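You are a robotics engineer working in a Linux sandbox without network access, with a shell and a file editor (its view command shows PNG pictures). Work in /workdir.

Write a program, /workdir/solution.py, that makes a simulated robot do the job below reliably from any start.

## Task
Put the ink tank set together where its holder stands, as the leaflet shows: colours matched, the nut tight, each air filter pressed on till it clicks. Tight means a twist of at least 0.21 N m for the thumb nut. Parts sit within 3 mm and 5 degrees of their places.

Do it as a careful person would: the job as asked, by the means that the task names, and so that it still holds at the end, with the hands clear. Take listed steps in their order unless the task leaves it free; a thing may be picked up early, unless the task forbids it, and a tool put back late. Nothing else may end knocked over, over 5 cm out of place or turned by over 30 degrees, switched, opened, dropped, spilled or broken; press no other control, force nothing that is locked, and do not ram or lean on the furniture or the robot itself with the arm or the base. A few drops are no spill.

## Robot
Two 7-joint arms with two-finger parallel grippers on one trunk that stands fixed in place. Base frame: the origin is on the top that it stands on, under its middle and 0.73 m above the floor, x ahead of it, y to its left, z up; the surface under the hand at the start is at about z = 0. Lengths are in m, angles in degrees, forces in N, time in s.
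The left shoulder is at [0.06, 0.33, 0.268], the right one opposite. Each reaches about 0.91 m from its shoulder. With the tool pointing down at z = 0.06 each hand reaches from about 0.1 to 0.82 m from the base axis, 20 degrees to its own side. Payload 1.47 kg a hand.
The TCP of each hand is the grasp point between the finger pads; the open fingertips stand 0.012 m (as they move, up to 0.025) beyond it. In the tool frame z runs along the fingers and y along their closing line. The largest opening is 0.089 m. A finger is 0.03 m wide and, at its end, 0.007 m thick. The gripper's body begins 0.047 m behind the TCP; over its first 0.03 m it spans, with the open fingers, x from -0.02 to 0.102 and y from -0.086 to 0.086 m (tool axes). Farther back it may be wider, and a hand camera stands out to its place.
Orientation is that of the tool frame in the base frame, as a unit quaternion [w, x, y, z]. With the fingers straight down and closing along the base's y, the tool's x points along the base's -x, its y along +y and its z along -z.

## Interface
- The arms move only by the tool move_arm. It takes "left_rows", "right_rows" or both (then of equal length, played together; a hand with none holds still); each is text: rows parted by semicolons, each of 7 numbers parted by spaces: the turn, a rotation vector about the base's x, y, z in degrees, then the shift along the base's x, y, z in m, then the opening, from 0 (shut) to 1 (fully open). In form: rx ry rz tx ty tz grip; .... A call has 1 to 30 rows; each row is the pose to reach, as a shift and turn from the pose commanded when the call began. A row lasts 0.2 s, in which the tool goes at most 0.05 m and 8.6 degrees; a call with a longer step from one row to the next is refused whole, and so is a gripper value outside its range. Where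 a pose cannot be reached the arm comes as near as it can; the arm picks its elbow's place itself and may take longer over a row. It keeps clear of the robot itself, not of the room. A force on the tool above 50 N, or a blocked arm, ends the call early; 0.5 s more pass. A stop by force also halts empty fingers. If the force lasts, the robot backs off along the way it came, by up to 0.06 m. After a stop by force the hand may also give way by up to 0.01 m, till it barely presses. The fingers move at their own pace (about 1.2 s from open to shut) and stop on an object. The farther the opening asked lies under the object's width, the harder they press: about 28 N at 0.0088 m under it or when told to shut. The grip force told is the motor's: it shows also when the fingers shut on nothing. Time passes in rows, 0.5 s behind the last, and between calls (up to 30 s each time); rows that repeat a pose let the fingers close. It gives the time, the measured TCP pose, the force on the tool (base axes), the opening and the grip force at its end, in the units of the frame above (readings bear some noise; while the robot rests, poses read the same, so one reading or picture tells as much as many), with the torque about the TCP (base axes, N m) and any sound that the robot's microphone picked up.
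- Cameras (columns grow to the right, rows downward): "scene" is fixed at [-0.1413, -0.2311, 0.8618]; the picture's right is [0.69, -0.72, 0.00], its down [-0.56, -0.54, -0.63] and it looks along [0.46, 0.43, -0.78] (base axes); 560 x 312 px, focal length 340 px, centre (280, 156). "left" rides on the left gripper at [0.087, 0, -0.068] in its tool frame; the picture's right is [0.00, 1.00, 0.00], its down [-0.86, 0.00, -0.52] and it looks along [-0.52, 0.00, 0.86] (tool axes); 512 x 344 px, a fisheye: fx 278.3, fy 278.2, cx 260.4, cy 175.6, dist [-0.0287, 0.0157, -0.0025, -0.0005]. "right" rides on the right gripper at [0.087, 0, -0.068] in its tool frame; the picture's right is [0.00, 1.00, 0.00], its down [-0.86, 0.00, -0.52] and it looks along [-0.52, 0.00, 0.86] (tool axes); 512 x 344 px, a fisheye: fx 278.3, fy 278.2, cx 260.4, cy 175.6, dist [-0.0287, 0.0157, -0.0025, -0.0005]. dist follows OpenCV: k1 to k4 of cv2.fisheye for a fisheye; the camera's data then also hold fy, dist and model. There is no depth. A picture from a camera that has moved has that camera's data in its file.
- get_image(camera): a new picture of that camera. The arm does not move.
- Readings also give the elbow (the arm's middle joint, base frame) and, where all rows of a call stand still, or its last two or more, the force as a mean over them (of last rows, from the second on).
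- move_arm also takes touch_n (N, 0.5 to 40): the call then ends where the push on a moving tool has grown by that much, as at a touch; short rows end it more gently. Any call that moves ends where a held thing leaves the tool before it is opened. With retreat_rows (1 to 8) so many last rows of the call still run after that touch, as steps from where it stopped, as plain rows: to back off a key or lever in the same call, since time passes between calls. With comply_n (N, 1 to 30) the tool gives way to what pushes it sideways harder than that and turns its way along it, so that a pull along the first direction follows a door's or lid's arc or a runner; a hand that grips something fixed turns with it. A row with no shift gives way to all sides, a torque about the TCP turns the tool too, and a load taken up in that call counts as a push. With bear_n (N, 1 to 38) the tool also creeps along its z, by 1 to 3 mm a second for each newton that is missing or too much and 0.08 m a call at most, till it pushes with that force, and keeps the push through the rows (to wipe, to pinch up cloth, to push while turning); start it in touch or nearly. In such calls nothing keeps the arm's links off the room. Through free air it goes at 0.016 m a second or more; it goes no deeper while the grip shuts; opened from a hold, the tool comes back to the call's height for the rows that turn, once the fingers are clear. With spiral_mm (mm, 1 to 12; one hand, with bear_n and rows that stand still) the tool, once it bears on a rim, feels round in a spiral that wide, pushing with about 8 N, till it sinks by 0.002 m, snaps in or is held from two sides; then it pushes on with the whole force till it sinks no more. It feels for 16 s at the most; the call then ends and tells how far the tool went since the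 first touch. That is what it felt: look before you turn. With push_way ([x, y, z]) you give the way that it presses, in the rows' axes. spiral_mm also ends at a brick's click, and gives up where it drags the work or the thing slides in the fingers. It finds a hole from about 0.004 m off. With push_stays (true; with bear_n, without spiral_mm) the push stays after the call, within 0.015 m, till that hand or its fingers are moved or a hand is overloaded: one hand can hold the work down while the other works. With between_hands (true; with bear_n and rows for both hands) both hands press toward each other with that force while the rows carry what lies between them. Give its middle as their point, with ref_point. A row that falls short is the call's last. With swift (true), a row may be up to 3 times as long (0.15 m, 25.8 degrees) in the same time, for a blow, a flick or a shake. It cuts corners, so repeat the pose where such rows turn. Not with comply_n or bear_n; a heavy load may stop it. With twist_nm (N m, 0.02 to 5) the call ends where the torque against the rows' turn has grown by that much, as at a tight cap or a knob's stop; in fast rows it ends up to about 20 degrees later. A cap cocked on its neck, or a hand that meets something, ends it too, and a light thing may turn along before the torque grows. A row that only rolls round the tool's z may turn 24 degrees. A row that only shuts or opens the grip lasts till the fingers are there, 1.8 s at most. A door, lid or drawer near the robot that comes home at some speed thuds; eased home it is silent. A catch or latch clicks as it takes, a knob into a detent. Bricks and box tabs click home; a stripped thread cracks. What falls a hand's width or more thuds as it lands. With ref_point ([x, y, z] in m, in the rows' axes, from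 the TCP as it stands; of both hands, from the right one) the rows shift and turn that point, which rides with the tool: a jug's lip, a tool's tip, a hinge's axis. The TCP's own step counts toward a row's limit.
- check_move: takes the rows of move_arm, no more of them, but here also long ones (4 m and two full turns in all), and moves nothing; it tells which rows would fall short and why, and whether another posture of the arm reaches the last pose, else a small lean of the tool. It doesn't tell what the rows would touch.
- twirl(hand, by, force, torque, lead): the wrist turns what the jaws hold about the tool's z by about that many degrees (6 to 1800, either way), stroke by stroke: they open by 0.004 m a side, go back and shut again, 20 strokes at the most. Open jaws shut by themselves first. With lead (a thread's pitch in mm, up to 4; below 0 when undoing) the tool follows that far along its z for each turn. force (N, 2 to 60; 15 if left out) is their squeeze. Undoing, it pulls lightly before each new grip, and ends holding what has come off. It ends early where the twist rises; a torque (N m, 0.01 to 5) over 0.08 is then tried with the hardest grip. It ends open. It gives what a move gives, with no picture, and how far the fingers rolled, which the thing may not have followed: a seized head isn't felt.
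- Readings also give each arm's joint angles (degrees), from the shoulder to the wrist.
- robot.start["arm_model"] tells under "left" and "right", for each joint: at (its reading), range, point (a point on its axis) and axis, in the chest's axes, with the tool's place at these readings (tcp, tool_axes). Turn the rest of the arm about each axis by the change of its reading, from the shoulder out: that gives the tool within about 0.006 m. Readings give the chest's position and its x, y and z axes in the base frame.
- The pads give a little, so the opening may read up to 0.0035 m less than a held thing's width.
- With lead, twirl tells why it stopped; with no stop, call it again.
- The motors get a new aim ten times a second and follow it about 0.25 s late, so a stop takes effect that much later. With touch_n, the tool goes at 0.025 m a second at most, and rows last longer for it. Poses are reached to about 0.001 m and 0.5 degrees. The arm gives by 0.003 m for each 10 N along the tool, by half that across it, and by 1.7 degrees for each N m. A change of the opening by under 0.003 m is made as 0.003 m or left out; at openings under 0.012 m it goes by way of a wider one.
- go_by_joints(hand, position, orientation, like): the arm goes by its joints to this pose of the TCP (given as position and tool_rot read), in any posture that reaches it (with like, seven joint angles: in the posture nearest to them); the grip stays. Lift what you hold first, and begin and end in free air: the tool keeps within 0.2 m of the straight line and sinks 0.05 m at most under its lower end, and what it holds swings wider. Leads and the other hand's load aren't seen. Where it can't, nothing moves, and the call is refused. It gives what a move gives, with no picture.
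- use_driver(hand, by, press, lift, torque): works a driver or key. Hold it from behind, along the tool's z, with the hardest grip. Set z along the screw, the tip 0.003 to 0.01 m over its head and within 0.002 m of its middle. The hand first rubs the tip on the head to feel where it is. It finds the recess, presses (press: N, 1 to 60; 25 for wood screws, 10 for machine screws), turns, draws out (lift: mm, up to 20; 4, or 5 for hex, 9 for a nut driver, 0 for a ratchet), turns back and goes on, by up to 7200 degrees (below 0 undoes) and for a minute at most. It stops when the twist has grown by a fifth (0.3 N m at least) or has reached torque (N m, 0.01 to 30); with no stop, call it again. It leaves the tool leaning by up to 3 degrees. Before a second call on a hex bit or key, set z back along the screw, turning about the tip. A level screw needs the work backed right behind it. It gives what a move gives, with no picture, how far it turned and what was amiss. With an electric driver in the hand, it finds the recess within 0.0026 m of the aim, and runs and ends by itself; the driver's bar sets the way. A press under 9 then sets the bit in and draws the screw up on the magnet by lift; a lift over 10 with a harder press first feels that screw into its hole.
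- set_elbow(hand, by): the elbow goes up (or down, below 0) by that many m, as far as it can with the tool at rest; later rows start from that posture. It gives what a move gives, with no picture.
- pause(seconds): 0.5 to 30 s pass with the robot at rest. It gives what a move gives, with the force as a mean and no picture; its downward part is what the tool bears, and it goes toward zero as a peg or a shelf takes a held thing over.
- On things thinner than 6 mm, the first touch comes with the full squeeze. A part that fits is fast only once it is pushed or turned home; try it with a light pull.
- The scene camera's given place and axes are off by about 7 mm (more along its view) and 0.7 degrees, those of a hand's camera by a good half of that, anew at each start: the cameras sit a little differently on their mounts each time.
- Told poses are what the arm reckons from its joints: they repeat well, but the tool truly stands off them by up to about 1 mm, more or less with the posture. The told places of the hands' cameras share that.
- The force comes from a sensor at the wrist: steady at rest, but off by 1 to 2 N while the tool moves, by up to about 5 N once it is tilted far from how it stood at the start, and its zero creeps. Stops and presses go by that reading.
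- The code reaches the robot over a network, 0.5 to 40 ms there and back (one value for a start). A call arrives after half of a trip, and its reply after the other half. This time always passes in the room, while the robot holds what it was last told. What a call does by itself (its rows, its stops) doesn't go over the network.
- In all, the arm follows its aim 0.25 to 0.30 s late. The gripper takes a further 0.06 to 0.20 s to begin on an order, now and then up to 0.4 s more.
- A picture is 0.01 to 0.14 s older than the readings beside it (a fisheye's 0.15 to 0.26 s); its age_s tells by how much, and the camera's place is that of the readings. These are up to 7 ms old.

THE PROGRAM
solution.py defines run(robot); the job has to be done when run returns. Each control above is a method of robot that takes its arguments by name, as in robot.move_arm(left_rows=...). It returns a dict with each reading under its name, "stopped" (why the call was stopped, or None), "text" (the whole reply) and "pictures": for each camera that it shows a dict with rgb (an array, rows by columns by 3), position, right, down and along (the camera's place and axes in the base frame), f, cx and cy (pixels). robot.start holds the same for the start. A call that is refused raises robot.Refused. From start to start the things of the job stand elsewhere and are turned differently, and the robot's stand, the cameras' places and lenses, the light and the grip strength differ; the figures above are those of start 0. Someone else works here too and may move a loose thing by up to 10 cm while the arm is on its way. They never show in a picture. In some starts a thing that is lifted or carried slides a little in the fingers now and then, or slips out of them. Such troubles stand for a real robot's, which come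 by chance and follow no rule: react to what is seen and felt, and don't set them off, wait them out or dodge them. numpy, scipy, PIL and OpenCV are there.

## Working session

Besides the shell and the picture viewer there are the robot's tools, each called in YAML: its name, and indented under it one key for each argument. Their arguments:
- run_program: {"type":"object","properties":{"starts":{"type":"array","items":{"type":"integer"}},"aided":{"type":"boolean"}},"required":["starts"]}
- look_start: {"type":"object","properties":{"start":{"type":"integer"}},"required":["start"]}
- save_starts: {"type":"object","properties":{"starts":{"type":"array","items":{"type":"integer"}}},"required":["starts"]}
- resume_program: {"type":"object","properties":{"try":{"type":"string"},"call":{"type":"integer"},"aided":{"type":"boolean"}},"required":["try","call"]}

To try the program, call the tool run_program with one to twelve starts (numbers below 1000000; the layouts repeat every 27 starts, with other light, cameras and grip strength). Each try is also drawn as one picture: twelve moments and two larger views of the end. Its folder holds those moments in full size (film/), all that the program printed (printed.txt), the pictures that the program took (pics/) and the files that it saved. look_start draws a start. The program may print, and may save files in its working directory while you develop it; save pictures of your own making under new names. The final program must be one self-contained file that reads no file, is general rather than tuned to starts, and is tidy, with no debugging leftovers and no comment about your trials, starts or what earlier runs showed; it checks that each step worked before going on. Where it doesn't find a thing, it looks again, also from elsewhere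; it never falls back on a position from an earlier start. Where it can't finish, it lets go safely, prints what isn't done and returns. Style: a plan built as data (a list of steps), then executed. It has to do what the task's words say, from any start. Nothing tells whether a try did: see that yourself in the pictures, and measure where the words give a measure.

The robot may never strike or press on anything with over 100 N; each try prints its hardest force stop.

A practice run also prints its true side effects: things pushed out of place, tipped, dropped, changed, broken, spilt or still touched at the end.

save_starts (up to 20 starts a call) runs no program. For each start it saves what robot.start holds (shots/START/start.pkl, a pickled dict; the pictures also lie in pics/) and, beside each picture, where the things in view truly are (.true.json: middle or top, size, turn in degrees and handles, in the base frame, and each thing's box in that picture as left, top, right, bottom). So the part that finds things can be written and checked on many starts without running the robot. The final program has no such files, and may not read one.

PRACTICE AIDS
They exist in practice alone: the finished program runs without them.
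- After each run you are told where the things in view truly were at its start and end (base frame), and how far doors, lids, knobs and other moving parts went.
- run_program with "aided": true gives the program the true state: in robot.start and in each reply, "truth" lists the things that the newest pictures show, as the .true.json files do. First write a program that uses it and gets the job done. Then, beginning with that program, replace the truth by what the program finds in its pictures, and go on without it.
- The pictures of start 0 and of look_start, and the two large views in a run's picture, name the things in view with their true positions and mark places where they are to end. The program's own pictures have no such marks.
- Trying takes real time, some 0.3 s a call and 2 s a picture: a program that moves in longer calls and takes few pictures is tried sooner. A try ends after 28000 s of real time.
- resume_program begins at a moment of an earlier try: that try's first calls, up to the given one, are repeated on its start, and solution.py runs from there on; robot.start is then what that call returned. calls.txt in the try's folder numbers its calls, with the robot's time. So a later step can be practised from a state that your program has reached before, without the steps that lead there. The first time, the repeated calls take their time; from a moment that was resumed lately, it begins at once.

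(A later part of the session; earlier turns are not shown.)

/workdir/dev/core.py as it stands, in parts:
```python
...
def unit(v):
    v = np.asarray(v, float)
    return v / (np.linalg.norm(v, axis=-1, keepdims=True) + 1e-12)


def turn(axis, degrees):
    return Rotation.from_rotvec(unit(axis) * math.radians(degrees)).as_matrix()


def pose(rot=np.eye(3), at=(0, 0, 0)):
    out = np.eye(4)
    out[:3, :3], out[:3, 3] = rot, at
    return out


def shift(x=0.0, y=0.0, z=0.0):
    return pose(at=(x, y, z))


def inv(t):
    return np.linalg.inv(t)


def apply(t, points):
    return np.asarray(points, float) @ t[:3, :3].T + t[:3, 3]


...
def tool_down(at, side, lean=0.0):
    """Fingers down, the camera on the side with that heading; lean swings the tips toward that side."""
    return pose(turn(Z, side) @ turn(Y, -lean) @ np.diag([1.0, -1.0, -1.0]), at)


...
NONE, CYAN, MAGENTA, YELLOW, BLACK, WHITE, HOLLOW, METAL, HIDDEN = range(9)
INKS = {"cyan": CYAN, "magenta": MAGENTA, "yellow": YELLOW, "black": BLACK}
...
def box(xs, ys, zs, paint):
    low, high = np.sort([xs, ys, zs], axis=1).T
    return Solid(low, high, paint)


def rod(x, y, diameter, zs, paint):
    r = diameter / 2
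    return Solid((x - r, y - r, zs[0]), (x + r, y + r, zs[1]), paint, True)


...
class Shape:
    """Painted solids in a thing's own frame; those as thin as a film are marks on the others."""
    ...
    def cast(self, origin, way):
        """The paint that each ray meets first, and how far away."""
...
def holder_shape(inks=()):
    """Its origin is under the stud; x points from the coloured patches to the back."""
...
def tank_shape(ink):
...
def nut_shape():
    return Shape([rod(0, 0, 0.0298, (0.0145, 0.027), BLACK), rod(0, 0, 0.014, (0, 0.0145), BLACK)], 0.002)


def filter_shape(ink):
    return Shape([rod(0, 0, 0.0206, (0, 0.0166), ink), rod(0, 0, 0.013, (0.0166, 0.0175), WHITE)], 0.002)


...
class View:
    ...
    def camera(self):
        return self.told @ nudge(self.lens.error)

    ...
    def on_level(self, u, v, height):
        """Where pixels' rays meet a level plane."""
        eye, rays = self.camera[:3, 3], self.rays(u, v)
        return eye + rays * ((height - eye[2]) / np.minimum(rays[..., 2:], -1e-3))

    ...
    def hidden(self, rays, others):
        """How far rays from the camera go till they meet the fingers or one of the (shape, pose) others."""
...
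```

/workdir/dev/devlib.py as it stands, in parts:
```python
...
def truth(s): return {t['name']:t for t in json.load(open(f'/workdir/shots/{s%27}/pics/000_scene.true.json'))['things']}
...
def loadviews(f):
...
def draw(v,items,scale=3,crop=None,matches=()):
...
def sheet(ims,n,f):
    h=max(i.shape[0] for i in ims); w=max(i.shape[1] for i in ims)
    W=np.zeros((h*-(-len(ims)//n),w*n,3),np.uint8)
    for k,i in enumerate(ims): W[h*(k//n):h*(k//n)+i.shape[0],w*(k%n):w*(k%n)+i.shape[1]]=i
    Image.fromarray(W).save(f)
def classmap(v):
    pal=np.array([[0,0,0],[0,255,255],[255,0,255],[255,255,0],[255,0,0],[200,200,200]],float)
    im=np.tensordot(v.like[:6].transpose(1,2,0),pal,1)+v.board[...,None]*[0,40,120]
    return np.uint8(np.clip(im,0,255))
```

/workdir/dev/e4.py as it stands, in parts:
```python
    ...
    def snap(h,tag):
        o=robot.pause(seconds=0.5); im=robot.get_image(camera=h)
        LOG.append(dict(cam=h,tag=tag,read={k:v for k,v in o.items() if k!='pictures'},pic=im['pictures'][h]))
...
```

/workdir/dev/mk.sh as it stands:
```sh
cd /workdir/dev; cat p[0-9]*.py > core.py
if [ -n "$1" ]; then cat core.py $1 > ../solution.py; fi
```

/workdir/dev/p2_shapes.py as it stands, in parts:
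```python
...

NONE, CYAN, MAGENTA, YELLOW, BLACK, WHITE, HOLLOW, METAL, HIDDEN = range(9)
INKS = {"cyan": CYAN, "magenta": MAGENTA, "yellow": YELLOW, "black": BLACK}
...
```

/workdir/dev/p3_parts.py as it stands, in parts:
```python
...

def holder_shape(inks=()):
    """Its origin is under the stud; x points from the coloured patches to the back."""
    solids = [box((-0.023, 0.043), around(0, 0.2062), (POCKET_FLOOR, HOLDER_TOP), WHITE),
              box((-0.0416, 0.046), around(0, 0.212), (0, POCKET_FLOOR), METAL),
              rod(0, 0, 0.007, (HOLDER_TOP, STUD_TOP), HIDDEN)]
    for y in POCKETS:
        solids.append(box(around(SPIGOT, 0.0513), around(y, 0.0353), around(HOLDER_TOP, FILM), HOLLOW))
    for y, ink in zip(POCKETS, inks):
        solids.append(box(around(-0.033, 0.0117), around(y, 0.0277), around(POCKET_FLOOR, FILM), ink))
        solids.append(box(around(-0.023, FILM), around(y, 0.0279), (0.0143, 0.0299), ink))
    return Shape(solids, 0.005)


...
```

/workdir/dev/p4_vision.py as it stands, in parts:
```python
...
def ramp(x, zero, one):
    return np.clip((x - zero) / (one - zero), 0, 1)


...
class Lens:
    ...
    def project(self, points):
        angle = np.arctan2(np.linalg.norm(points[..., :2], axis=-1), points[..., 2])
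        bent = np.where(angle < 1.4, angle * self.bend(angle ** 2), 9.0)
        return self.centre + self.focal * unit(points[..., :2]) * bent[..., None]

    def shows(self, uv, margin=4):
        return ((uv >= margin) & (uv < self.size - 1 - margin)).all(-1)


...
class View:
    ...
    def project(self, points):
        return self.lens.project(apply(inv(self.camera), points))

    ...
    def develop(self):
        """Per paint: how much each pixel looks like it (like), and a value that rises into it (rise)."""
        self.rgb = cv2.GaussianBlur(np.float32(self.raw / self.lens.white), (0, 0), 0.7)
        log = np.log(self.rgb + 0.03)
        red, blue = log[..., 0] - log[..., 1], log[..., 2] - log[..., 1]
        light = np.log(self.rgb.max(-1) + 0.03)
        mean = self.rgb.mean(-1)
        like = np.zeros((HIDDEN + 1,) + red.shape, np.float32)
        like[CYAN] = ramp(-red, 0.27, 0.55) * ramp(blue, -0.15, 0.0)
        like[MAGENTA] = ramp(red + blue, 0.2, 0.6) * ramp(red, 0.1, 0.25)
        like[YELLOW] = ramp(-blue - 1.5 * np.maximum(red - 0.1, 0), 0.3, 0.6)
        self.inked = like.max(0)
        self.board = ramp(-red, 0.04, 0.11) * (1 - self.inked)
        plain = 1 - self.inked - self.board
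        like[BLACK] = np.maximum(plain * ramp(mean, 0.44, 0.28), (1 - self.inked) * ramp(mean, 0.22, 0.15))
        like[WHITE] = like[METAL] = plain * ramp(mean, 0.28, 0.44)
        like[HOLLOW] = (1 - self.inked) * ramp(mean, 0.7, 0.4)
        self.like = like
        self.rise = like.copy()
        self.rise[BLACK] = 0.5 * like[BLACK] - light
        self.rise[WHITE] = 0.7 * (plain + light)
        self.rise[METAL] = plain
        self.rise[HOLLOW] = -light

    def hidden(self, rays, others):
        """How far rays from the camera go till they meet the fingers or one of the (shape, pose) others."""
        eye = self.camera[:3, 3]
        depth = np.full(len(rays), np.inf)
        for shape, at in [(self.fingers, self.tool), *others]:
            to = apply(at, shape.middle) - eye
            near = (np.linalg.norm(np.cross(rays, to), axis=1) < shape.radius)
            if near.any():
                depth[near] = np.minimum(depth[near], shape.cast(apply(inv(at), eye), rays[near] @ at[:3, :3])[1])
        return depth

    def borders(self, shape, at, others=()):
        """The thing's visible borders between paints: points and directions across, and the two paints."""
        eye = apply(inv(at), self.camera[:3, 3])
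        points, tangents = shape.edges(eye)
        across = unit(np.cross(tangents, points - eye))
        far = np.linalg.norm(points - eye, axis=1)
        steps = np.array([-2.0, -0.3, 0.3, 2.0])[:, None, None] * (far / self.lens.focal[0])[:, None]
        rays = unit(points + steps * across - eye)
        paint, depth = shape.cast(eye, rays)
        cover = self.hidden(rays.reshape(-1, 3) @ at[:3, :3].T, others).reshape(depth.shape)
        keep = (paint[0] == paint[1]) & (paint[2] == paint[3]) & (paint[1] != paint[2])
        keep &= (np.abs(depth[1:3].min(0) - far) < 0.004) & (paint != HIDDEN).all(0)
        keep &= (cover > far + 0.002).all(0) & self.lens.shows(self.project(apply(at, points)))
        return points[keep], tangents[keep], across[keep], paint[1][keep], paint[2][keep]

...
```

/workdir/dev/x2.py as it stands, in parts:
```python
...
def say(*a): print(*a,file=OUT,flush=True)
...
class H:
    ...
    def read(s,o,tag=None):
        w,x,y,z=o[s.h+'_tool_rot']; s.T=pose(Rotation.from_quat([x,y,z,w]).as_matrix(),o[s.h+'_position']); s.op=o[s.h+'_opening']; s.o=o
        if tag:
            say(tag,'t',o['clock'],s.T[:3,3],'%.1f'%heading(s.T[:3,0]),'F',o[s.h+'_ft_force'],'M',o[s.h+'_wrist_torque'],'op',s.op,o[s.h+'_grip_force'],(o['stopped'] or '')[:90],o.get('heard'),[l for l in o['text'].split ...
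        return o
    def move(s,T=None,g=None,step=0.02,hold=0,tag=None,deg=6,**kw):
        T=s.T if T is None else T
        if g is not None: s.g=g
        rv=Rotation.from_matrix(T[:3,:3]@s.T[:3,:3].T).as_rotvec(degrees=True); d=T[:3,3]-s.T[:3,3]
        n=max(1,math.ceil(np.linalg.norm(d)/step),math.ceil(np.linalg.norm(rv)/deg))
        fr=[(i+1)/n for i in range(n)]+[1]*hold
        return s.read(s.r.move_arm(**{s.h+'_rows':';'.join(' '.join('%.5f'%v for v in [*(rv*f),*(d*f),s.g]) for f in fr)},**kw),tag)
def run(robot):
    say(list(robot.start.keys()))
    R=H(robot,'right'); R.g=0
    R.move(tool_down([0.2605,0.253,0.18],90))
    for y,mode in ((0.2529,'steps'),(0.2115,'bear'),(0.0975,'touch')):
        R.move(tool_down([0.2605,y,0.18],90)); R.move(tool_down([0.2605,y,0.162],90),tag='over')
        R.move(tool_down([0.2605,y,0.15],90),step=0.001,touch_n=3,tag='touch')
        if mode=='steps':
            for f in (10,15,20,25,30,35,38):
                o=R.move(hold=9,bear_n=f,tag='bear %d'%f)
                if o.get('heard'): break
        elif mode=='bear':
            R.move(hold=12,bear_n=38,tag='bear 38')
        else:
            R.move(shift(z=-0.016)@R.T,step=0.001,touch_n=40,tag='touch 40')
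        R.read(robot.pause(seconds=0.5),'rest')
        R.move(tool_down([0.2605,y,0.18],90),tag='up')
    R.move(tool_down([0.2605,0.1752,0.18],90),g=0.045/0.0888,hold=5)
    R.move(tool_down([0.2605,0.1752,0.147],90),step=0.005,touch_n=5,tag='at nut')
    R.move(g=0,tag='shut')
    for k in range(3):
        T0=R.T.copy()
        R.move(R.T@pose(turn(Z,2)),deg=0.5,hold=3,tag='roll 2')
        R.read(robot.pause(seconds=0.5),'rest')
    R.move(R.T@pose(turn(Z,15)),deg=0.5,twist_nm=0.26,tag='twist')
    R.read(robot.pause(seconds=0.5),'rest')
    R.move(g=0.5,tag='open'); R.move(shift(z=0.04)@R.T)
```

```bash
cd /workdir; cat runs/008_start9/log.txt; tail -n 6 runs/008_start9/calls.txt
```

```text
['stopped', 'text', 'clock', 'left_position', 'left_tool_rot', 'left_ft_force', 'left_wrist_torque', 'left_opening', 'left_grip_force', 'left_joint angles', 'left_elbow', 'right_position', 'right_tool_rot', 'right_ft_force', 'right_wrist_torque', 'right_opening', 'right_grip_force', 'right_joint angles', 'right_elbow', 'chest position', 'chest axes', 'stops so far', 'taken', 'truth', 'pictures', 'arm_model']
over t 526.8 [0.2429 0.1857 0.1975] 167.9 F [0.2, 0.4, 0.5] M [-0.06, 0.03, -0.01] op 0.0 22.6  None ['right hand out of reach, approached as far as the arm can: row 1 (row 1: the arm would meet the other arm; short by 0.006 m and 6.0 degrees)', "right joints allow a turn about the tool's z of: [0.0, -80.0]"]
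254 523.1 s pause
255 523.1 s get_image
256 524.1 s pause
257 525.3 s move_arm
258 526.0 s move_arm
259 526.8 s move_arm
```

```bash
cd /workdir/dev; python3 - <<'E'
s=open('x2.py').read()
s=s.replace("R.move(tool_down([0.2605,0.253,0.18],90))\n","R.move(tool_down([0.32,0.1,0.2],180)); R.move(tool_down([0.32,0.1,0.2],90)); R.move(tool_down([0.2605,0.253,0.18],90),tag='there')\n")
s=s.replace("    say(list(robot.start.keys()))\n","")
open('x2.py','w').write(s)
E
sh mk.sh x2.py
```

```text
(no output)
```

resume_program:
  try: "007_start9"
  call: 255

```text
start 9: the program ran to its end; ended at 603 s after 41 calls; force stops 0; side effects: none; picture: runs/009_start9/film.png
truly, at the start (base frame, m): cyan ink tank middle [0.386, 0.23, 0.059], turned -96.0 degrees; magenta ink tank middle [0.204, 0.517, 0.059], turned 4.0 degrees; yellow ink tank middle [0.357, 0.4, 0.059], turned 111.0 degrees; black ink tank middle [0.269, 0.475, 0.059], turned 1.0 degrees; clamp bar middle [0.232, -0.065, 0.026], turned -90.0 degrees; cyan air filter middle [0.28, -0.174, 0.02], turned -40.0 degrees; magenta air filter middle [0.394, 0.124, 0.02], turned -136.0 degrees; yellow air filter middle [0.175, -0.005, 0.011], turned 66.0 degrees; black air filter middle [0.459, -0.051, 0.02], turned -162.0 degrees; thumb nut middle [0.127, 0.108, 0.014], turned -103.0 degrees; leaflet middle [0.635, 0.175, 0.133], turned -90.0 degrees; blue project board middle [0.355, 0.175, 0.011], turned -90.0 degrees; tank holder middle [0.262, 0.175, 0.064], turned -90.0 degrees
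truly, at the end (base frame, m): cyan ink tank middle [0.258, 0.227, 0.067], turned -83.0 degrees; magenta ink tank middle [0.263, 0.186, 0.067], turned -83.0 degrees; yellow ink tank middle [0.272, 0.115, 0.067], turned -83.0 degrees; black ink tank middle [0.277, 0.072, 0.067], turned -83.0 degrees; clamp bar middle [0.257, 0.149, 0.102], turned -83.0 degrees; cyan air filter middle [0.248, 0.226, 0.12], turned 3.0 degrees; magenta air filter middle [0.254, 0.185, 0.121], turned -156.0 degrees; yellow air filter middle [0.146, 0.014, 0.01], turned 136.0 degrees; black air filter middle [0.267, 0.071, 0.121], turned -111.0 degrees; thumb nut middle [0.257, 0.148, 0.121], turned -140.0 degrees; tank holder middle [0.259, 0.149, 0.064], turned -83.0 degrees; blue project board middle [0.356, 0.176, 0.011], turned -90.0 degrees; leaflet middle [0.635, 0.175, 0.133], turned -90.0 degrees
```

```bash
cd /workdir; cat runs/009_start9/log.txt | cut -c1-260
```

```text
there t 531.8 [0.26   0.2527 0.1795] 90.2 F [0.2, 0.4, 0.6] M [-0.05, 0.02, -0.01] op 0.0 22.6  None ["right joints allow a turn about the tool's z of: [210.0, -40.0]"]
over t 533.3 [0.2607 0.2527 0.1628] 89.7 F [0.1, 0.2, 0.5] M [-0.02, 0.02, -0.01] op 0.0 22.9  None ["right joints allow a turn about the tool's z of: [210.0, -50.0]"]
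touch t 536.0 [0.2608 0.2527 0.1566] 90.1 F [0.3, 0.5, 0.2] M [-0.07, 0.04, -0.01] op 0.0 21.7 stopped in row 11 (right hand): the force on the tool changed by as much as was asked; the None ["right joints allow a turn about the tool's z of: [210.0, -50.0]"]
bear 10 t 538.5 [0.2614 0.2536 0.1563] 90.2 F [-0.7, -3.0, 9.9] M [-0.17, 0.01, 0.0] op 0.0 21.5  None ["right joints allow a turn about the tool's z of: [210.0, -50.0]"]
bear 15 t 541.1 [0.2615 0.2537 0.156 ] 90.2 F [-1.0, -2.8, 14.8] M [-0.2, 0.04, 0.0] op 0.0 22.1  None ["right joints allow a turn about the tool's z of: [220.0, -50.0]"]
bear 20 t 543.6 [0.262  0.2549 0.1552] 90.1 F [-0.8, -3.6, 20.0] M [-0.23, 0.08, 0.0] op 0.0 22.1  None ["right joints allow a turn about the tool's z of: [220.0, -50.0]"]
bear 25 t 546.2 [0.262  0.2551 0.1552] 90.1 F [-2.0, -6.4, 24.2] M [-0.29, 0.08, 0.0] op 0.0 22.2  None ["right joints allow a turn about the tool's z of: [220.0, -50.0]"]
bear 30 t 548.7 [0.262  0.2552 0.1551] 90.1 F [-3.1, -9.9, 30.2] M [-0.37, 0.12, 0.0] op 0.0 21.9  None ["right joints allow a turn about the tool's z of: [220.0, -60.0]"]
bear 35 t 551.3 [0.262  0.2554 0.1551] 90.2 F [-2.8, -10.7, 34.0] M [-0.39, 0.14, 0.01] op 0.0 22.0  None ["right joints allow a turn about the tool's z of: [220.0, -170.0]"]
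bear 38 t 553.8 [0.2622 0.2557 0.1551] 90.2 F [-4.3, -12.2, 38.0] M [-0.42, 0.16, -0.01] op 0.0 22.0  None ["right joints allow a turn about the tool's z of: [220.0, -170.0]"]
rest t 554.9 [0.2623 0.2558 0.1551] 90.2 F [-4.1, -11.9, 38.0] M [-0.44, 0.18, 0.0] op 0.0 21.8  None []
up t 555.8 [0.2595 0.2503 0.1555] 90.0 F [1.3, 2.1, 3.7] M [-0.01, -0.07, -0.01] op 0.0 22.7  snap ["right joints allow a turn about the tool's z of: [210.0, -50.0]"]
over t 557.7 [0.2601 0.2117 0.1617] 90.0 F [-0.2, 0.1, 0.5] M [-0.01, -0.03, -0.01] op 0.0 22.7  None ["right joints allow a turn about the tool's z of: [230.0, -40.0]"]
touch t 560.2 [0.2607 0.2123 0.1563] 90.0 F [-0.1, 0.1, 0.8] M [-0.07, -0.01, -0.01] op 0.0 22.6 stopped in row 10 (right hand): the force on the tool changed by as much as was asked; the None ["right joints allow a turn about the tool's z of: [230.0, -40.0]"]
bear 38 t 563.4 [0.2622 0.2158 0.1552] 89.8 F [-4.6, -14.2, 38.1] M [-0.41, 0.12, -0.01] op 0.0 21.4  None ["right joints allow a turn about the tool's z of: [230.0, -190.0]"]
rest t 564.4 [0.2623 0.216  0.1552] 89.8 F [-4.2, -13.6, 37.8] M [-0.39, 0.14, 0.0] op 0.0 21.7  None []
up t 565.4 [0.2591 0.2085 0.1562] 89.9 F [0.7, 1.1, 3.3] M [-0.11, 0.03, -0.01] op 0.0 22.8  None ["right joints allow a turn about the tool's z of: [230.0, -40.0]"]
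over t 567.9 [0.2611 0.0978 0.1627] 90.2 F [0.3, 0.2, 0.3] M [-0.03, 0.03, -0.01] op 0.0 22.7  None ["right joints allow a turn about the tool's z of: [200.0, -150.0]"]
touch t 571.0 [0.2593 0.0972 0.1494] 90.0 F [0.4, 0.3, 0.2] M [-0.05, 0.04, 0.0] op 0.0 23.1  None ["right joints allow a turn about the tool's z of: [200.0, -150.0]"]
touch 40 t 574.8 [0.2602 0.0974 0.1416] 90.2 F [-3.1, -8.1, 15.9] M [-0.01, 0.1, 0.04] op 0.0 21.8  None ["right joints allow a turn about the tool's z of: [200.0, -150.0]"]
rest t 575.8 [0.2602 0.0975 0.1416] 90.2 F [-3.1, -8.0, 15.8] M [-0.01, 0.1, 0.02] op 0.0 22.2  None []
up t 576.8 [0.2608 0.0969 0.1727] 90.0 F [0.0, 0.7, 0.0] M [-0.1, -0.02, -0.01] op 0.0 23.1  None ["right joints allow a turn about the tool's z of: [200.0, -150.0]"]
at nut t 581.1 [0.2606 0.1753 0.1469] 89.8 F [0.2, 0.8, 0.0] M [-0.1, 0.03, -0.02] op 0.0447 0.1  None ["right joints allow a turn about the tool's z of: [230.0, -160.0]"]
shut t 582.4 [0.2554 0.1775 0.1491] 90.3 F [-6.9, -0.4, 4.2] M [-0.01, 0.22, 0.05] op 0.0205 27.9  None ["right joints allow a turn about the tool's z of: [230.0, -160.0]"]
roll 2 t 584.4 [0.2555 0.1776 0.1491] 88.6 F [-7.1, 0.1, 4.4] M [-0.02, 0.24, 0.09] op 0.0205 28.1  None ["right joints allow a turn about the tool's z of: [230.0, -160.0]"]
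rest t 585.4 [0.2555 0.1777 0.1491] 88.6 F [-7.0, 0.2, 4.5] M [-0.04, 0.25, 0.08] op 0.0205 28.0  None []
roll 2 t 587.4 [0.2549 0.1777 0.1489] 87.0 F [-7.1, -0.4, 4.6] M [-0.07, 0.32, 0.25] op 0.0205 27.6  None ["right joints allow a turn about the tool's z of: [220.0, -160.0]"]
rest t 588.4 [0.255  0.1777 0.1489] 87.0 F [-7.1, 0.0, 4.5] M [-0.1, 0.32, 0.24] op 0.0205 28.1  None []
roll 2 t 590.4 [0.254  0.1777 0.1487] 85.4 F [-7.7, 1.4, 4.0] M [-0.09, 0.31, 0.45] op 0.0205 28.0  None ["right joints allow a turn about the tool's z of: [200.0, -170.0]"]
rest t 591.4 [0.254  0.1777 0.1487] 85.4 F [-7.6, 1.4, 4.0] M [-0.07, 0.31, 0.43] op 0.0205 28.5  None []
twist t 598.7 [0.2549 0.1803 0.1494] 70.7 F [-5.7, 8.8, 0.6] M [0.29, 0.28, 0.52] op 0.0205 28.2  None ["right joints allow a turn about the tool's z of: [210.0, -180.0]"]
rest t 599.8 [0.255  0.1804 0.1494] 70.6 F [-5.5, 9.2, 0.3] M [0.33, 0.28, 0.53] op 0.0205 28.4  None []
open t 601.5 [0.255  0.1803 0.1495] 70.6 F [0.2, 0.5, 0.4] M [-0.07, 0.02, -0.01] op 0.044 0.0  None ["right joints allow a turn about the tool's z of: [200.0, -180.0]"]
```

```bash
cd /workdir/dev; python3 - <<'E'
s=open('x2.py').read()
s=s[:s.index('def run(robot)')].replace("'chest','clock'","'right joints','left joints','chest','clock'")+'''
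def run(robot):
    R=H(robot,'right'); R.g=0
    R.move(tool_down([0.32,0.1,0.2],180)); R.move(tool_down([0.32,0.1,0.2],90)); R.move(tool_down([0.2605,0.253,0.18],90),tag='there')
    def rel(d,tag,hold=2,**kw):
        return R.read(robot.move_arm(right_rows=';'.join(['0 0 0 %.5f %.5f %.5f %.3f'%(*d,R.g)]*(1+hold)),**kw),tag)
    def push():
        tot=np.zeros(3); F=np.zeros(3)
        for k in range(20):
            d=np.array([0.0003*F[0],0.0003*F[1],-0.002]); tot+=d
            o=rel(d,'push %s'%(tot*1000)); F=np.array(o['right_ft_force'])
            if o.get('heard') or F[2]>40: break
        rel(-tot,'back')
    R.move(tool_down([0.2605,0.2529,0.162],90))
    R.move(tool_down([0.2605,0.2529,0.15],90),step=0.001,touch_n=3,tag='touch')
    push(); rel([0,0,0.02],'up')
    R.move(tool_down([0.2605,0.2112,0.175],90),g=0.032/0.0888,hold=3); R.move(tool_down([0.2605,0.2112,0.138],90),step=0.005,touch_n=5,tag='round'); R.move(g=0,tag='shut')
    push(); R.move(g=0.032/0.0888,tag='open'); rel([0,0,0.04],'up')
    R.move(tool_down([0.2605,0.0973,0.178],90),g=0); R.move(tool_down([0.2605,0.0973,0.162],90))
    R.move(tool_down([0.2605,0.0973,0.15],90),step=0.001,touch_n=3,tag='touch')
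    try:
        rel([0,0,0],'bear+comply',hold=12,bear_n=36,comply_n=2)
    except robot.Refused as e: say(e)
    rel([0,0,0.045],'up')
    R.move(tool_down([0.2605,0.1752,0.18],90),g=0.045/0.0888,hold=5)
    R.move(tool_down([0.2605,0.1752,0.147],90),step=0.005,touch_n=5,tag='at nut')
    R.move(g=0,tag='shut')
    R.move(R.T@pose(turn(Z,7)),deg=0.25,twist_nm=0.24,tag='twist')
    R.read(robot.pause(seconds=0.5),'rest')
    R.move(g=0.5,tag='open'); R.move(shift(z=0.04)@R.T)
'''
open('x2.py','w').write(s)
E
sh mk.sh x2.py
```

```text
(no output)
```

resume_program:
  try: "007_start9"
  call: 255

```text
start 9: the program ran to its end; ended at 591 s after 47 calls; force stops 0; side effects: none; picture: runs/010_start9/film.png
truly, at the start (base frame, m): cyan ink tank middle [0.386, 0.23, 0.059], turned -96.0 degrees; magenta ink tank middle [0.204, 0.517, 0.059], turned 4.0 degrees; yellow ink tank middle [0.357, 0.4, 0.059], turned 111.0 degrees; black ink tank middle [0.269, 0.475, 0.059], turned 1.0 degrees; clamp bar middle [0.232, -0.065, 0.026], turned -90.0 degrees; cyan air filter middle [0.28, -0.174, 0.02], turned -40.0 degrees; magenta air filter middle [0.394, 0.124, 0.02], turned -136.0 degrees; yellow air filter middle [0.175, -0.005, 0.011], turned 66.0 degrees; black air filter middle [0.459, -0.051, 0.02], turned -162.0 degrees; thumb nut middle [0.127, 0.108, 0.014], turned -103.0 degrees; leaflet middle [0.635, 0.175, 0.133], turned -90.0 degrees; blue project board middle [0.355, 0.175, 0.011], turned -90.0 degrees; tank holder middle [0.262, 0.175, 0.064], turned -90.0 degrees
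truly, at the end (base frame, m): cyan ink tank middle [0.27, 0.253, 0.067], turned -90.0 degrees; magenta ink tank middle [0.27, 0.212, 0.067], turned -90.0 degrees; yellow ink tank middle [0.27, 0.14, 0.067], turned -90.0 degrees; black ink tank middle [0.27, 0.097, 0.067], turned -90.0 degrees; clamp bar middle [0.26, 0.176, 0.102], turned -90.0 degrees; cyan air filter middle [0.26, 0.253, 0.12], turned -4.0 degrees; magenta air filter middle [0.26, 0.212, 0.12], turned -117.0 degrees; yellow air filter middle [0.146, 0.014, 0.01], turned 136.0 degrees; black air filter middle [0.26, 0.097, 0.12], turned -121.0 degrees; thumb nut middle [0.26, 0.175, 0.121], turned -149.0 degrees; tank holder middle [0.262, 0.175, 0.064], turned -90.0 degrees; blue project board middle [0.355, 0.175, 0.011], turned -90.0 degrees; leaflet middle [0.635, 0.175, 0.133], turned -90.0 degrees
```

```bash
cd /workdir; cat runs/010_start9/log.txt | cut -c1-230
```

```text
there t 531.8 [0.2605 0.253  0.1799] 90.4 F [0.2, 0.6, 0.4] M [-0.09, 0.02, -0.01] op 0.0 22.6  None []
touch t 535.1 [0.2602 0.2531 0.1561] 89.9 F [0.2, 0.5, 1.0] M [-0.11, 0.03, -0.01] op 0.0 21.9 stopped in row 9 (right hand): the force on the tool changed by as much as was asked; the  None []
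push [ 0.  0. -2.] t 536.3 [0.2603 0.2534 0.156 ] 89.9 F [-0.3, -0.7, 3.3] M [-0.07, 0.0, -0.01] op 0.0 22.5  None []
push [-0.09 -0.21 -4.  ] t 537.4 [0.2602 0.2537 0.1564] 89.9 F [-0.7, -2.1, 6.3] M [-0.12, 0.05, -0.01] op 0.0 21.6  None []
push [-0.3  -0.84 -6.  ] t 538.6 [0.2603 0.2534 0.1563] 89.8 F [-1.3, -1.6, 8.5] M [-0.12, 0.02, -0.01] op 0.0 21.7  None []
push [-0.69 -1.32 -8.  ] t 539.7 [0.2602 0.2532 0.1562] 89.8 F [-0.8, -0.8, 10.6] M [-0.14, -0.01, -0.01] op 0.0 22.1  None []
push [ -0.93  -1.56 -10.  ] t 540.9 [0.2602 0.2533 0.1562] 89.8 F [-0.9, -1.6, 12.0] M [-0.12, 0.01, -0.01] op 0.0 22.2  None []
push [ -1.2   -2.04 -12.  ] t 542.0 [0.26   0.2532 0.1561] 89.9 F [-0.5, -1.1, 14.2] M [-0.11, -0.02, -0.01] op 0.0 21.9  None []
push [ -1.35  -2.37 -14.  ] t 543.2 [0.2601 0.2534 0.156 ] 89.9 F [-1.0, -2.3, 16.8] M [-0.14, -0.03, -0.01] op 0.0 22.2  None []
push [ -1.65  -3.06 -16.  ] t 544.3 [0.26   0.2535 0.1559] 89.9 F [-0.7, -2.2, 19.2] M [-0.16, -0.04, -0.02] op 0.0 22.0  None []
push [ -1.86  -3.72 -18.  ] t 545.5 [0.2604 0.2535 0.1557] 89.8 F [-1.2, -2.0, 21.0] M [-0.16, -0.02, -0.01] op 0.0 22.6  None []
push [ -2.22  -4.32 -20.  ] t 546.6 [0.2602 0.2537 0.1553] 89.8 F [-0.4, -1.0, 22.7] M [-0.12, -0.02, -0.01] op 0.0 22.1  None []
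push [ -2.34  -4.62 -22.  ] t 547.8 [0.2602 0.2534 0.1546] 89.8 F [-1.0, -3.5, 25.6] M [-0.17, -0.05, -0.01] op 0.0 22.5  snap []
back t 549.0 [0.2602 0.2526 0.1558] 89.9 F [0.4, 0.4, 0.4] M [-0.05, 0.05, -0.01] op 0.0 22.5  None []
up t 550.1 [0.2599 0.253  0.1762] 89.9 F [0.4, 0.7, 0.1] M [-0.1, 0.06, -0.01] op 0.0 22.9  None []
round t 554.0 [0.2605 0.2111 0.138 ] 90.0 F [0.0, 0.5, 0.7] M [-0.06, -0.01, -0.01] op 0.032 0.1  None []
shut t 555.4 [0.2604 0.211  0.138 ] 89.8 F [1.4, -0.4, 1.0] M [-0.06, 0.01, -0.01] op 0.0205 28.4  None []
push [ 0.  0. -2.] t 556.5 [0.2606 0.2112 0.138 ] 90.0 F [0.6, -1.4, 4.1] M [-0.07, 0.03, 0.0] op 0.0205 28.1  None []
push [ 0.18 -0.42 -4.  ] t 557.7 [0.2608 0.2114 0.1379] 90.0 F [-0.2, -3.2, 7.4] M [-0.13, 0.02, -0.01] op 0.0205 28.0  None []
push [ 0.12 -1.38 -6.  ] t 558.8 [0.2609 0.2113 0.1379] 90.0 F [-0.5, -2.5, 9.6] M [-0.13, 0.04, -0.01] op 0.0205 28.1  None []
push [-0.03 -2.13 -8.  ] t 560.0 [0.2608 0.2113 0.1379] 90.0 F [-0.2, -2.5, 11.9] M [-0.15, 0.04, -0.01] op 0.0205 28.1  None []
push [ -0.09  -2.88 -10.  ] t 561.1 [0.2608 0.2111 0.1379] 90.0 F [-0.2, -1.2, 13.5] M [-0.12, 0.04, -0.01] op 0.0205 28.0  None []
push [ -0.15  -3.24 -12.  ] t 562.3 [0.2609 0.2112 0.1378] 90.0 F [-0.8, -2.4, 16.7] M [-0.17, 0.04, -0.01] op 0.0205 28.1  None []
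push [ -0.39  -3.96 -14.  ] t 563.4 [0.2608 0.2112 0.1378] 90.0 F [-0.4, -2.3, 19.0] M [-0.16, 0.03, -0.01] op 0.0205 28.0  None []
push [ -0.51  -4.65 -16.  ] t 564.6 [0.2609 0.2112 0.1377] 90.0 F [-1.0, -1.9, 20.2] M [-0.13, 0.05, 0.0] op 0.0205 27.4  None []
push [ -0.81  -5.22 -18.  ] t 565.7 [0.2609 0.2112 0.1376] 90.0 F [-0.8, -1.9, 22.6] M [-0.1, 0.03, 0.0] op 0.0205 27.9  None []
push [ -1.05  -5.79 -20.  ] t 566.9 [0.2607 0.2111 0.1368] 90.0 F [0.0, -1.7, 23.7] M [-0.15, 0.09, -0.03] op 0.0205 28.1  snap []
back t 568.0 [0.2607 0.2114 0.1368] 89.9 F [2.0, 2.5, 0.5] M [0.05, -0.1, -0.03] op 0.0205 28.0  None []
open t 569.2 [0.2602 0.2106 0.1388] 89.9 F [0.1, 0.5, 0.3] M [-0.07, 0.01, -0.02] op 0.0325 0.0  None []
up t 570.4 [0.2605 0.2109 0.1782] 89.9 F [0.2, 0.4, 0.2] M [-0.06, 0.03, -0.01] op 0.0325 0.1  None []
touch t 575.1 [0.2609 0.0977 0.1563] 89.9 F [-0.2, 0.6, 1.0] M [-0.07, -0.04, 0.0] op 0.0 21.8 stopped in row 9 (right hand): the force on the tool changed by as much as was asked; the  None []
bear+comply t 578.3 [0.2613 0.0976 0.1545] 89.8 F [-0.9, -1.5, 36.3] M [-0.12, 0.07, 0.0] op 0.0 21.8  snap []
up t 579.4 [0.2567 0.0896 0.1754] 89.8 F [0.4, 0.4, 0.1] M [-0.05, 0.05, -0.01] op 0.0 20.0  None []
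at nut t 583.9 [0.2599 0.1755 0.1475] 90.2 F [0.4, 0.6, 0.4] M [-0.1, 0.05, -0.01] op 0.0447 0.0  None []
shut t 585.3 [0.2608 0.1754 0.1478] 89.8 F [2.4, 0.9, 0.4] M [-0.06, -0.02, -0.06] op 0.0295 27.7  None []
twist t 587.8 [0.2608 0.1754 0.1477] 89.1 F [0.6, 0.4, 0.4] M [0.01, 0.16, -0.07] op 0.0295 27.8 stopped in row 6 (right hand): the torque grew by the amount asked; the commanded pose is  None []
rest t 588.8 [0.2608 0.1754 0.1477] 89.2 F [0.2, 0.3, 0.4] M [0.02, 0.13, -0.01] op 0.0295 27.9  None []
open t 590.0 [0.2608 0.1754 0.1477] 89.2 F [0.3, 0.4, 0.4] M [-0.06, 0.03, -0.01] op 0.044 0.0  None []
```

```bash
cd /workdir
cd dev; cat > /tmp/v.py <<'E'
import sys; sys.path.insert(0,'/workdir/dev')
from devlib import *
ims=[]
for s,ks in ((14,(0,2)),(13,(1,2)),(7,(2,7))):
    V,lens=loadviews(f'/workdir/runs/006_start{s}/log.pkl')
    print([(v.hand,v.tag) for v in V][:8])
    for k in ks: ims.append(draw(V[k],[],1))
sheet(ims,3,'/tmp/a.png')
E
python3 /tmp/v.py
```

```text
[('left', 'survey'), ('left', 'survey'), ('left', 'survey'), ('left', 'holder'), ('left', 'holder'), ('left', 'holder'), ('left', 'holder'), ('right', 'survey')]
[('left', 'survey'), ('left', 'survey'), ('left', 'survey'), ('left', 'holder'), ('left', 'holder'), ('left', 'holder'), ('left', 'holder'), ('right', 'survey')]
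[('left', 'survey'), ('left', 'survey'), ('left', 'survey'), ('left', 'holder'), ('left', 'holder'), ('left', 'holder'), ('left', 'holder'), ('right', 'survey')]
```

View /tmp/a.png

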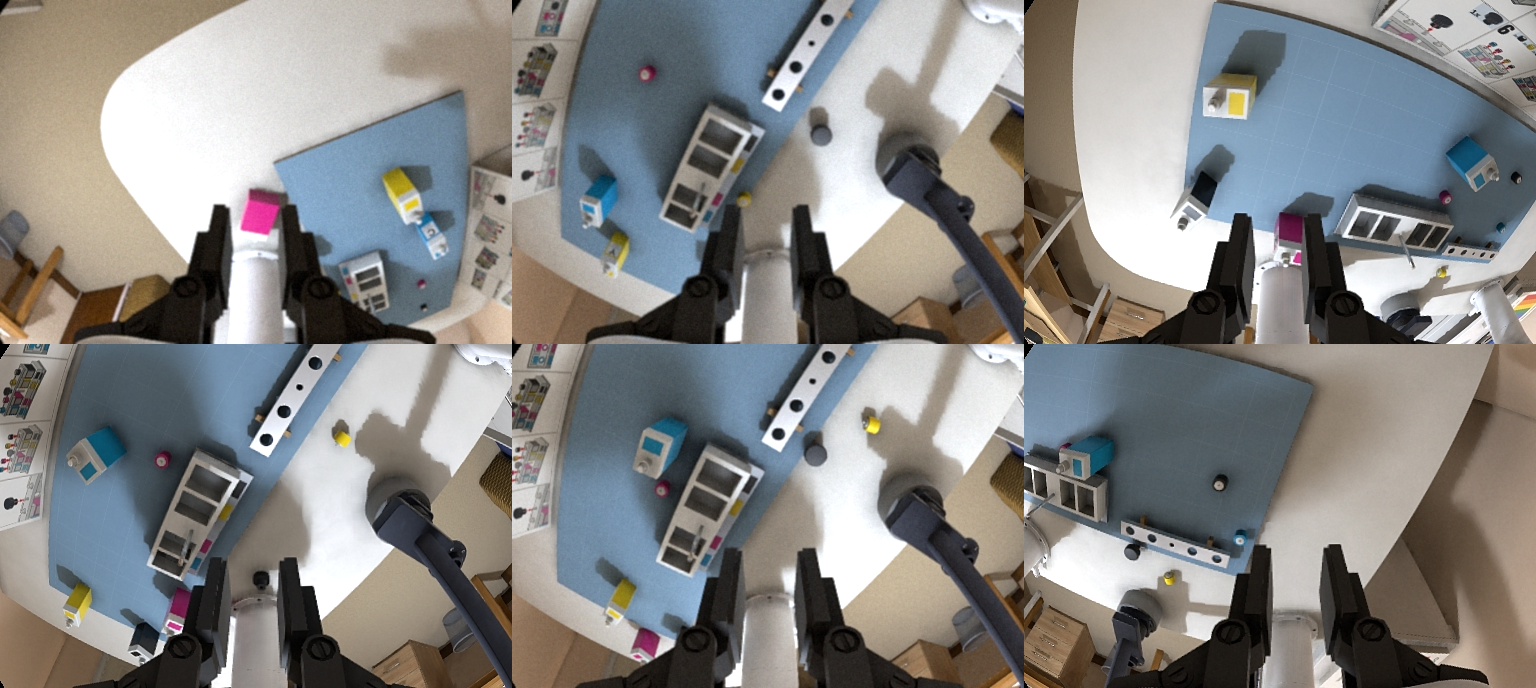

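```bash
cd /workdir/dev; cat >> devlib.py <<'E'

import os
def truepose(t):
    """pose of an upright truth entry in my frames"""
    return pose(turn(Z,t['yaw']+90),[*t['centre'][:2],t['foot_top_z'][0]])
def calviews(s):
    errs=pickle.load(open('/workdir/dev/errs2.pkl','rb'))[0]
    V,lens=loadviews(f'/workdir/runs/006_start{s}/log.pkl')
    for h in lens:
        if (s,h) in errs: lens[h].error=np.array(errs[s,h])
    return V,lens
SETS=(0,4,7,8,11,13,14,15,16,17,24,26)
E
cat > /tmp/v.py <<'E'
import sys; sys.path.insert(0,'/workdir/dev')
from devlib import *
D={k:[] for k in ('blackT','blackB','table','board')}
for s in SETS:
    V,lens=calviews(s); T=truth(s); dx=-0.05 if s==17 else 0
    known=[(holder_shape(),shift(.26+dx,.175,.009))]
    parts=[]
    for n,t in T.items():
        sh=tank_shape(INKS[n.split()[0]]) if 'ink tank' in n else filter_shape(INKS[n.split()[0]]) if 'filter' in n else nut_shape() if 'nut' in n else None
        if sh and t['tilt']==0: parts.append((n,sh,truepose(t)))
    cs=np.array([t['centre'] for n,t in T.items() if n not in('leaflet','blue project board','tank holder','clamp bar')]); rad=np.array([0.07 if 'tank' in n else 0.025 for n,t in T.items() if n not in('leaflet','blue project board','tank holder','clamp bar')])
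    for v in V:
        u,w=[a.ravel() for a in np.meshgrid(np.arange(6,506),np.arange(6,338))]
        rays=v.rays(u,w); eye=v.camera[:3,3]; g=v.on_level(u,w,0.009)
        onb=(g[:,0]>.185+dx)&(g[:,0]<.525+dx)&(g[:,1]>-.195)&(g[:,1]<.545)
        f=v.rgb[w,u]; lg=np.log(f+.03); F=np.c_[f.mean(1),lg[:,0]-lg[:,1],lg[:,2]-lg[:,1]]
        for n,sh,at in parts:
            if 'black' in n or 'nut' in n:
                near=np.linalg.norm(np.cross(rays,apply(at,sh.middle)-eye),axis=1)<sh.radius
                if not near.any(): continue
                p,d=sh.cast(apply(inv(at),eye),rays[near]@at[:3,:3]); cov=v.hidden(rays[near],known+[(a,b) for m,a,b in parts if m!=n])
                m=np.zeros((332,500),np.uint8); m.ravel()[np.where(near)[0][(p==BLACK)&(cov>d)]]=1; m=cv2.erode(m,np.ones((3,3))).ravel()>0
                for key,mm in (('blackT',m&~onb),('blackB',m&onb)):
                    i=np.where(mm)[0]; D[key].append(F[np.random.permutation(i)[:150]])
        i=np.random.permutation(len(u))[:12000]
        ok=np.isinf(v.hidden(rays[i],known+[(Shape([box((.2+dx,.265+dx),(-.17,.04),(0,.035),HIDDEN)]),np.eye(4)),(Shape([box((-.3,.07),(-.3,.07),(0,.5),HIDDEN),rod(.06,.33,.16,(0,.4),HIDDEN),rod(.06,-.33,.16,(0,.4),HIDDEN)]),np.eye(4))]))
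        ok&=(np.linalg.norm(np.cross(rays[i][:,None],cs-eye),axis=2)>rad).all(1)
        gi=g[i]; inb=(gi[:,0]>.195+dx)&(gi[:,0]<.515+dx)&(gi[:,1]>-.185)&(gi[:,1]<.535); outb=(gi[:,0]>.03)&(gi[:,0]<.5+dx)&(gi[:,1]>-.3)&(gi[:,1]<.66)&~((gi[:,0]>.17+dx)&(gi[:,1]>-.21)&(gi[:,1]<.56))
        D['board'].append(F[i][ok&inb]); D['table'].append(F[i][ok&outb])
D={k:np.vstack(x) for k,x in D.items()}; pickle.dump(D,open('/tmp/D.pkl','wb'))
for k,x in D.items(): print(k,len(x),np.percentile(x,[1,5,25,50,75,95],axis=0).T.round(2).tolist())
def h2(x,j):
    H=np.histogram2d(x[:,j],x[:,0],bins=(120,120),range=((-.45,.45),(0,1.0)))[0]; H=np.log1p(H*3e4/len(x)*5); return np.clip(H/5,0,1)[::-1]
ims=[]
for j in (1,2):
    for a,b in (('blackT','table'),('blackB','board')):
        blk=np.vstack([D['blackT'],D['blackB']])
        im=np.dstack([h2(blk,j),h2(D[b],j),h2(D[b],j)]); im=cv2.resize(np.uint8(im*255),None,fx=3,fy=3,interpolation=0)
        for m in np.arange(0,1,.1): im[:,int(m*360)]=80
        for m in np.arange(-.4,.45,.1): im[int((.45-m)*400)]=80 if abs(m)>.01 else 160
        ims.append(im)
sheet(ims,4,'/tmp/a.png')
E
python3 /tmp/v.py
```

```text
blackT 17383 [[0.06, 0.11, 0.2, 0.28, 0.35, 0.5], [-0.23, -0.13, -0.04, -0.02, 0.0, 0.07], [-0.17, -0.08, 0.0, 0.05, 0.07, 0.11]]
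blackB 12169 [[0.03, 0.05, 0.08, 0.13, 0.19, 0.3], [-0.42, -0.27, -0.18, -0.08, -0.01, 0.07], [-0.13, -0.09, -0.01, 0.06, 0.13, 0.19]]
table 198799 [[0.5, 0.54, 0.65, 0.96, 1.07, 1.18], [-0.05, -0.02, -0.0, 0.01, 0.06, 0.09], [-0.13, -0.11, -0.08, -0.01, 0.0, 0.02]]
board 414396 [[0.2, 0.28, 0.39, 0.46, 0.62, 0.74], [-0.23, -0.22, -0.2, -0.16, -0.12, -0.1], [0.02, 0.04, 0.06, 0.1, 0.15, 0.16]]
```

View /tmp/a.png

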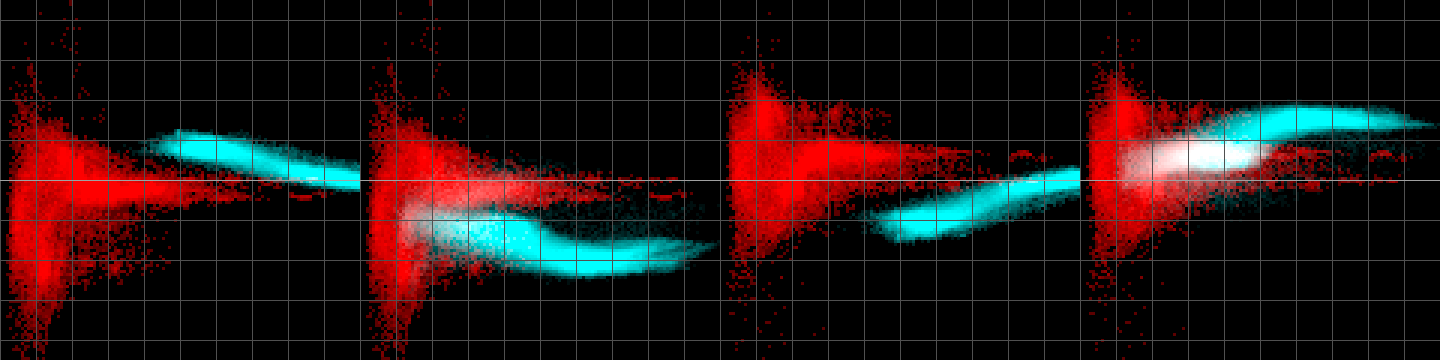

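```bash
cd /workdir/dev; python3 - <<'E'
s=open('p2_shapes.py').read()
s=s.replace("NONE, CYAN, MAGENTA, YELLOW, BLACK, WHITE, HOLLOW, METAL, HIDDEN = range(9)","NONE, CYAN, MAGENTA, YELLOW, BLACK, WHITE, HOLLOW, METAL, PATCH, BOARD, HIDDEN = range(11)")
open('p2_shapes.py','w').write(s)
s=open('p3_parts.py').read()
s=s.replace("def holder_shape(inks=()):","def holder_shape(inks=(PATCH,) * 4):")
open('p3_parts.py','w').write(s)
s=open('p4_vision.py').read()
a=s.index("        self.inked = like.max(0)"); b=s.index("    def borders(")
s=s[:a]+'''        inked = like.max(0)
        dark = (1 - inked) * ramp(mean, 0.21, 0.14)
        like[BOARD] = ramp(-red, 0.05, 0.10) * (1 - inked - dark)
        plain = 1 - inked - dark - like[BOARD]
        glint = ramp(blue - red, -0.10, -0.02) * ramp(mean, 0.68, 0.5)  # shadows are warmer than black plastic
        like[BLACK] = dark + plain * np.maximum(ramp(mean, 0.42, 0.32), glint)
        like[WHITE] = plain * ramp(mean, 0.28, 0.44) * (1 - 0.5 * glint)
        like[METAL] = plain
        like[HOLLOW] = (1 - inked) * ramp(mean, 0.7, 0.4) * (1 - 0.7 * like[BOARD])
        like[PATCH] = np.maximum(inked, like[BLACK])
        self.like = like
        self.rise = like.copy()
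        self.rise[BLACK] = 0.5 * like[BLACK] - light
        self.rise[WHITE] = 0.7 * (plain + light)
        self.rise[HOLLOW] = -light

    def cast(self, rays, others):
        """The paint that rays from the camera meet on the fingers or the (shape, pose) others, and how far away."""
        eye = self.camera[:3, 3]
        paint, depth = np.zeros(len(rays), int), np.full(len(rays), np.inf)
        for shape, at in [(self.fingers, self.tool), *others]:
            to = apply(at, shape.middle) - eye
            near = np.flatnonzero(to @ to - (rays @ to) ** 2 < shape.radius ** 2)
            met, far = shape.cast(apply(inv(at), eye), rays[near] @ at[:3, :3])
            first = far < depth[near]
            paint[near[first]], depth[near[first]] = met[first], far[first]
        return paint, depth

'''+s[b:]
s=s.replace("cover = self.hidden(rays.reshape(-1, 3) @ at[:3, :3].T, others).reshape(depth.shape)","cover = self.cast(rays.reshape(-1, 3) @ at[:3, :3].T, others)[1].reshape(depth.shape)")
open('p4_vision.py','w').write(s)
s=open('devlib.py').read()
s=s.replace("v.board[...,None]","v.like[BOARD][...,None]")
open('devlib.py','w').write(s)
E
cat > /tmp/v.py <<'E'
import sys; sys.path.insert(0,'/workdir/dev')
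from devlib import *
V,lens=calviews(7); V2,_=calviews(4)
st=pickle.load(open('/workdir/shots/7/start.pkl','rb')); p=st['pictures']['scene']; print(p['position'])
for s in (0,4,7,8): print(pickle.load(open(f'/workdir/shots/{s}/start.pkl','rb'))['pictures']['scene']['position'])
def grid(v,c,size=(520,520),sc=3):
    im=draw(v,[],sc)
    def P(p): return tuple(np.int32((v.project(np.array(p,float))+.5)*sc))
    for z in (0,0.04,0.08):
        for a in range(0,360,6): cv2.circle(im,P([.05*math.cos(math.radians(a)),.05*math.sin(math.radians(a)),z]),1,(255,0,0) if z==0 else (0,255,0) if z<.05 else (0,200,255),-1)
    for t in np.linspace(0,.5,51): cv2.circle(im,P(np.array([0,0,.06])*(1-t)+t*np.array(p['position'])),1,(255,255,0),-1)
    u=np.int32(v.project(np.array(c))*sc); M=np.float32([[1,0,size[0]/2-u[0]],[0,1,size[1]/2-u[1]]]); return cv2.warpAffine(im,M,size)
ims=[]
for v in V+V2:
    uv=v.project(np.array([0,0,.06]))
    if v.lens.shows(uv,25) and np.isinf(v.cast(unit(np.array([[0,0,.06]])-v.camera[:3,3]),[])[1][0]): ims.append(grid(v,[0,0,.06],(380,380))); print(v.hand,v.tag,v.camera[:3,3])
sheet(ims[:8],4,'/tmp/a.png')
E
sh mk.sh; python3 /tmp/v.py
```

```text
[-0.3977  0.8898  0.9544]
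[-0.1413 -0.2311  0.8618]
[-0.0261 -0.0312  0.9715]
[-0.3977  0.8898  0.9544]
[-0.0997 -0.2838  0.8027]
left survey [ 0.282  -0.0534  0.3651]
left holder [0.2624 0.2583 0.2552]
right survey [0.1686 0.2022 0.3706]
right holder [0.2583 0.2596 0.2608]
left survey [ 0.281  -0.0531  0.3595]
left holder [0.2629 0.2572 0.2499]
right survey [0.176  0.2061 0.3691]
right holder [0.2627 0.2627 0.2584]
```

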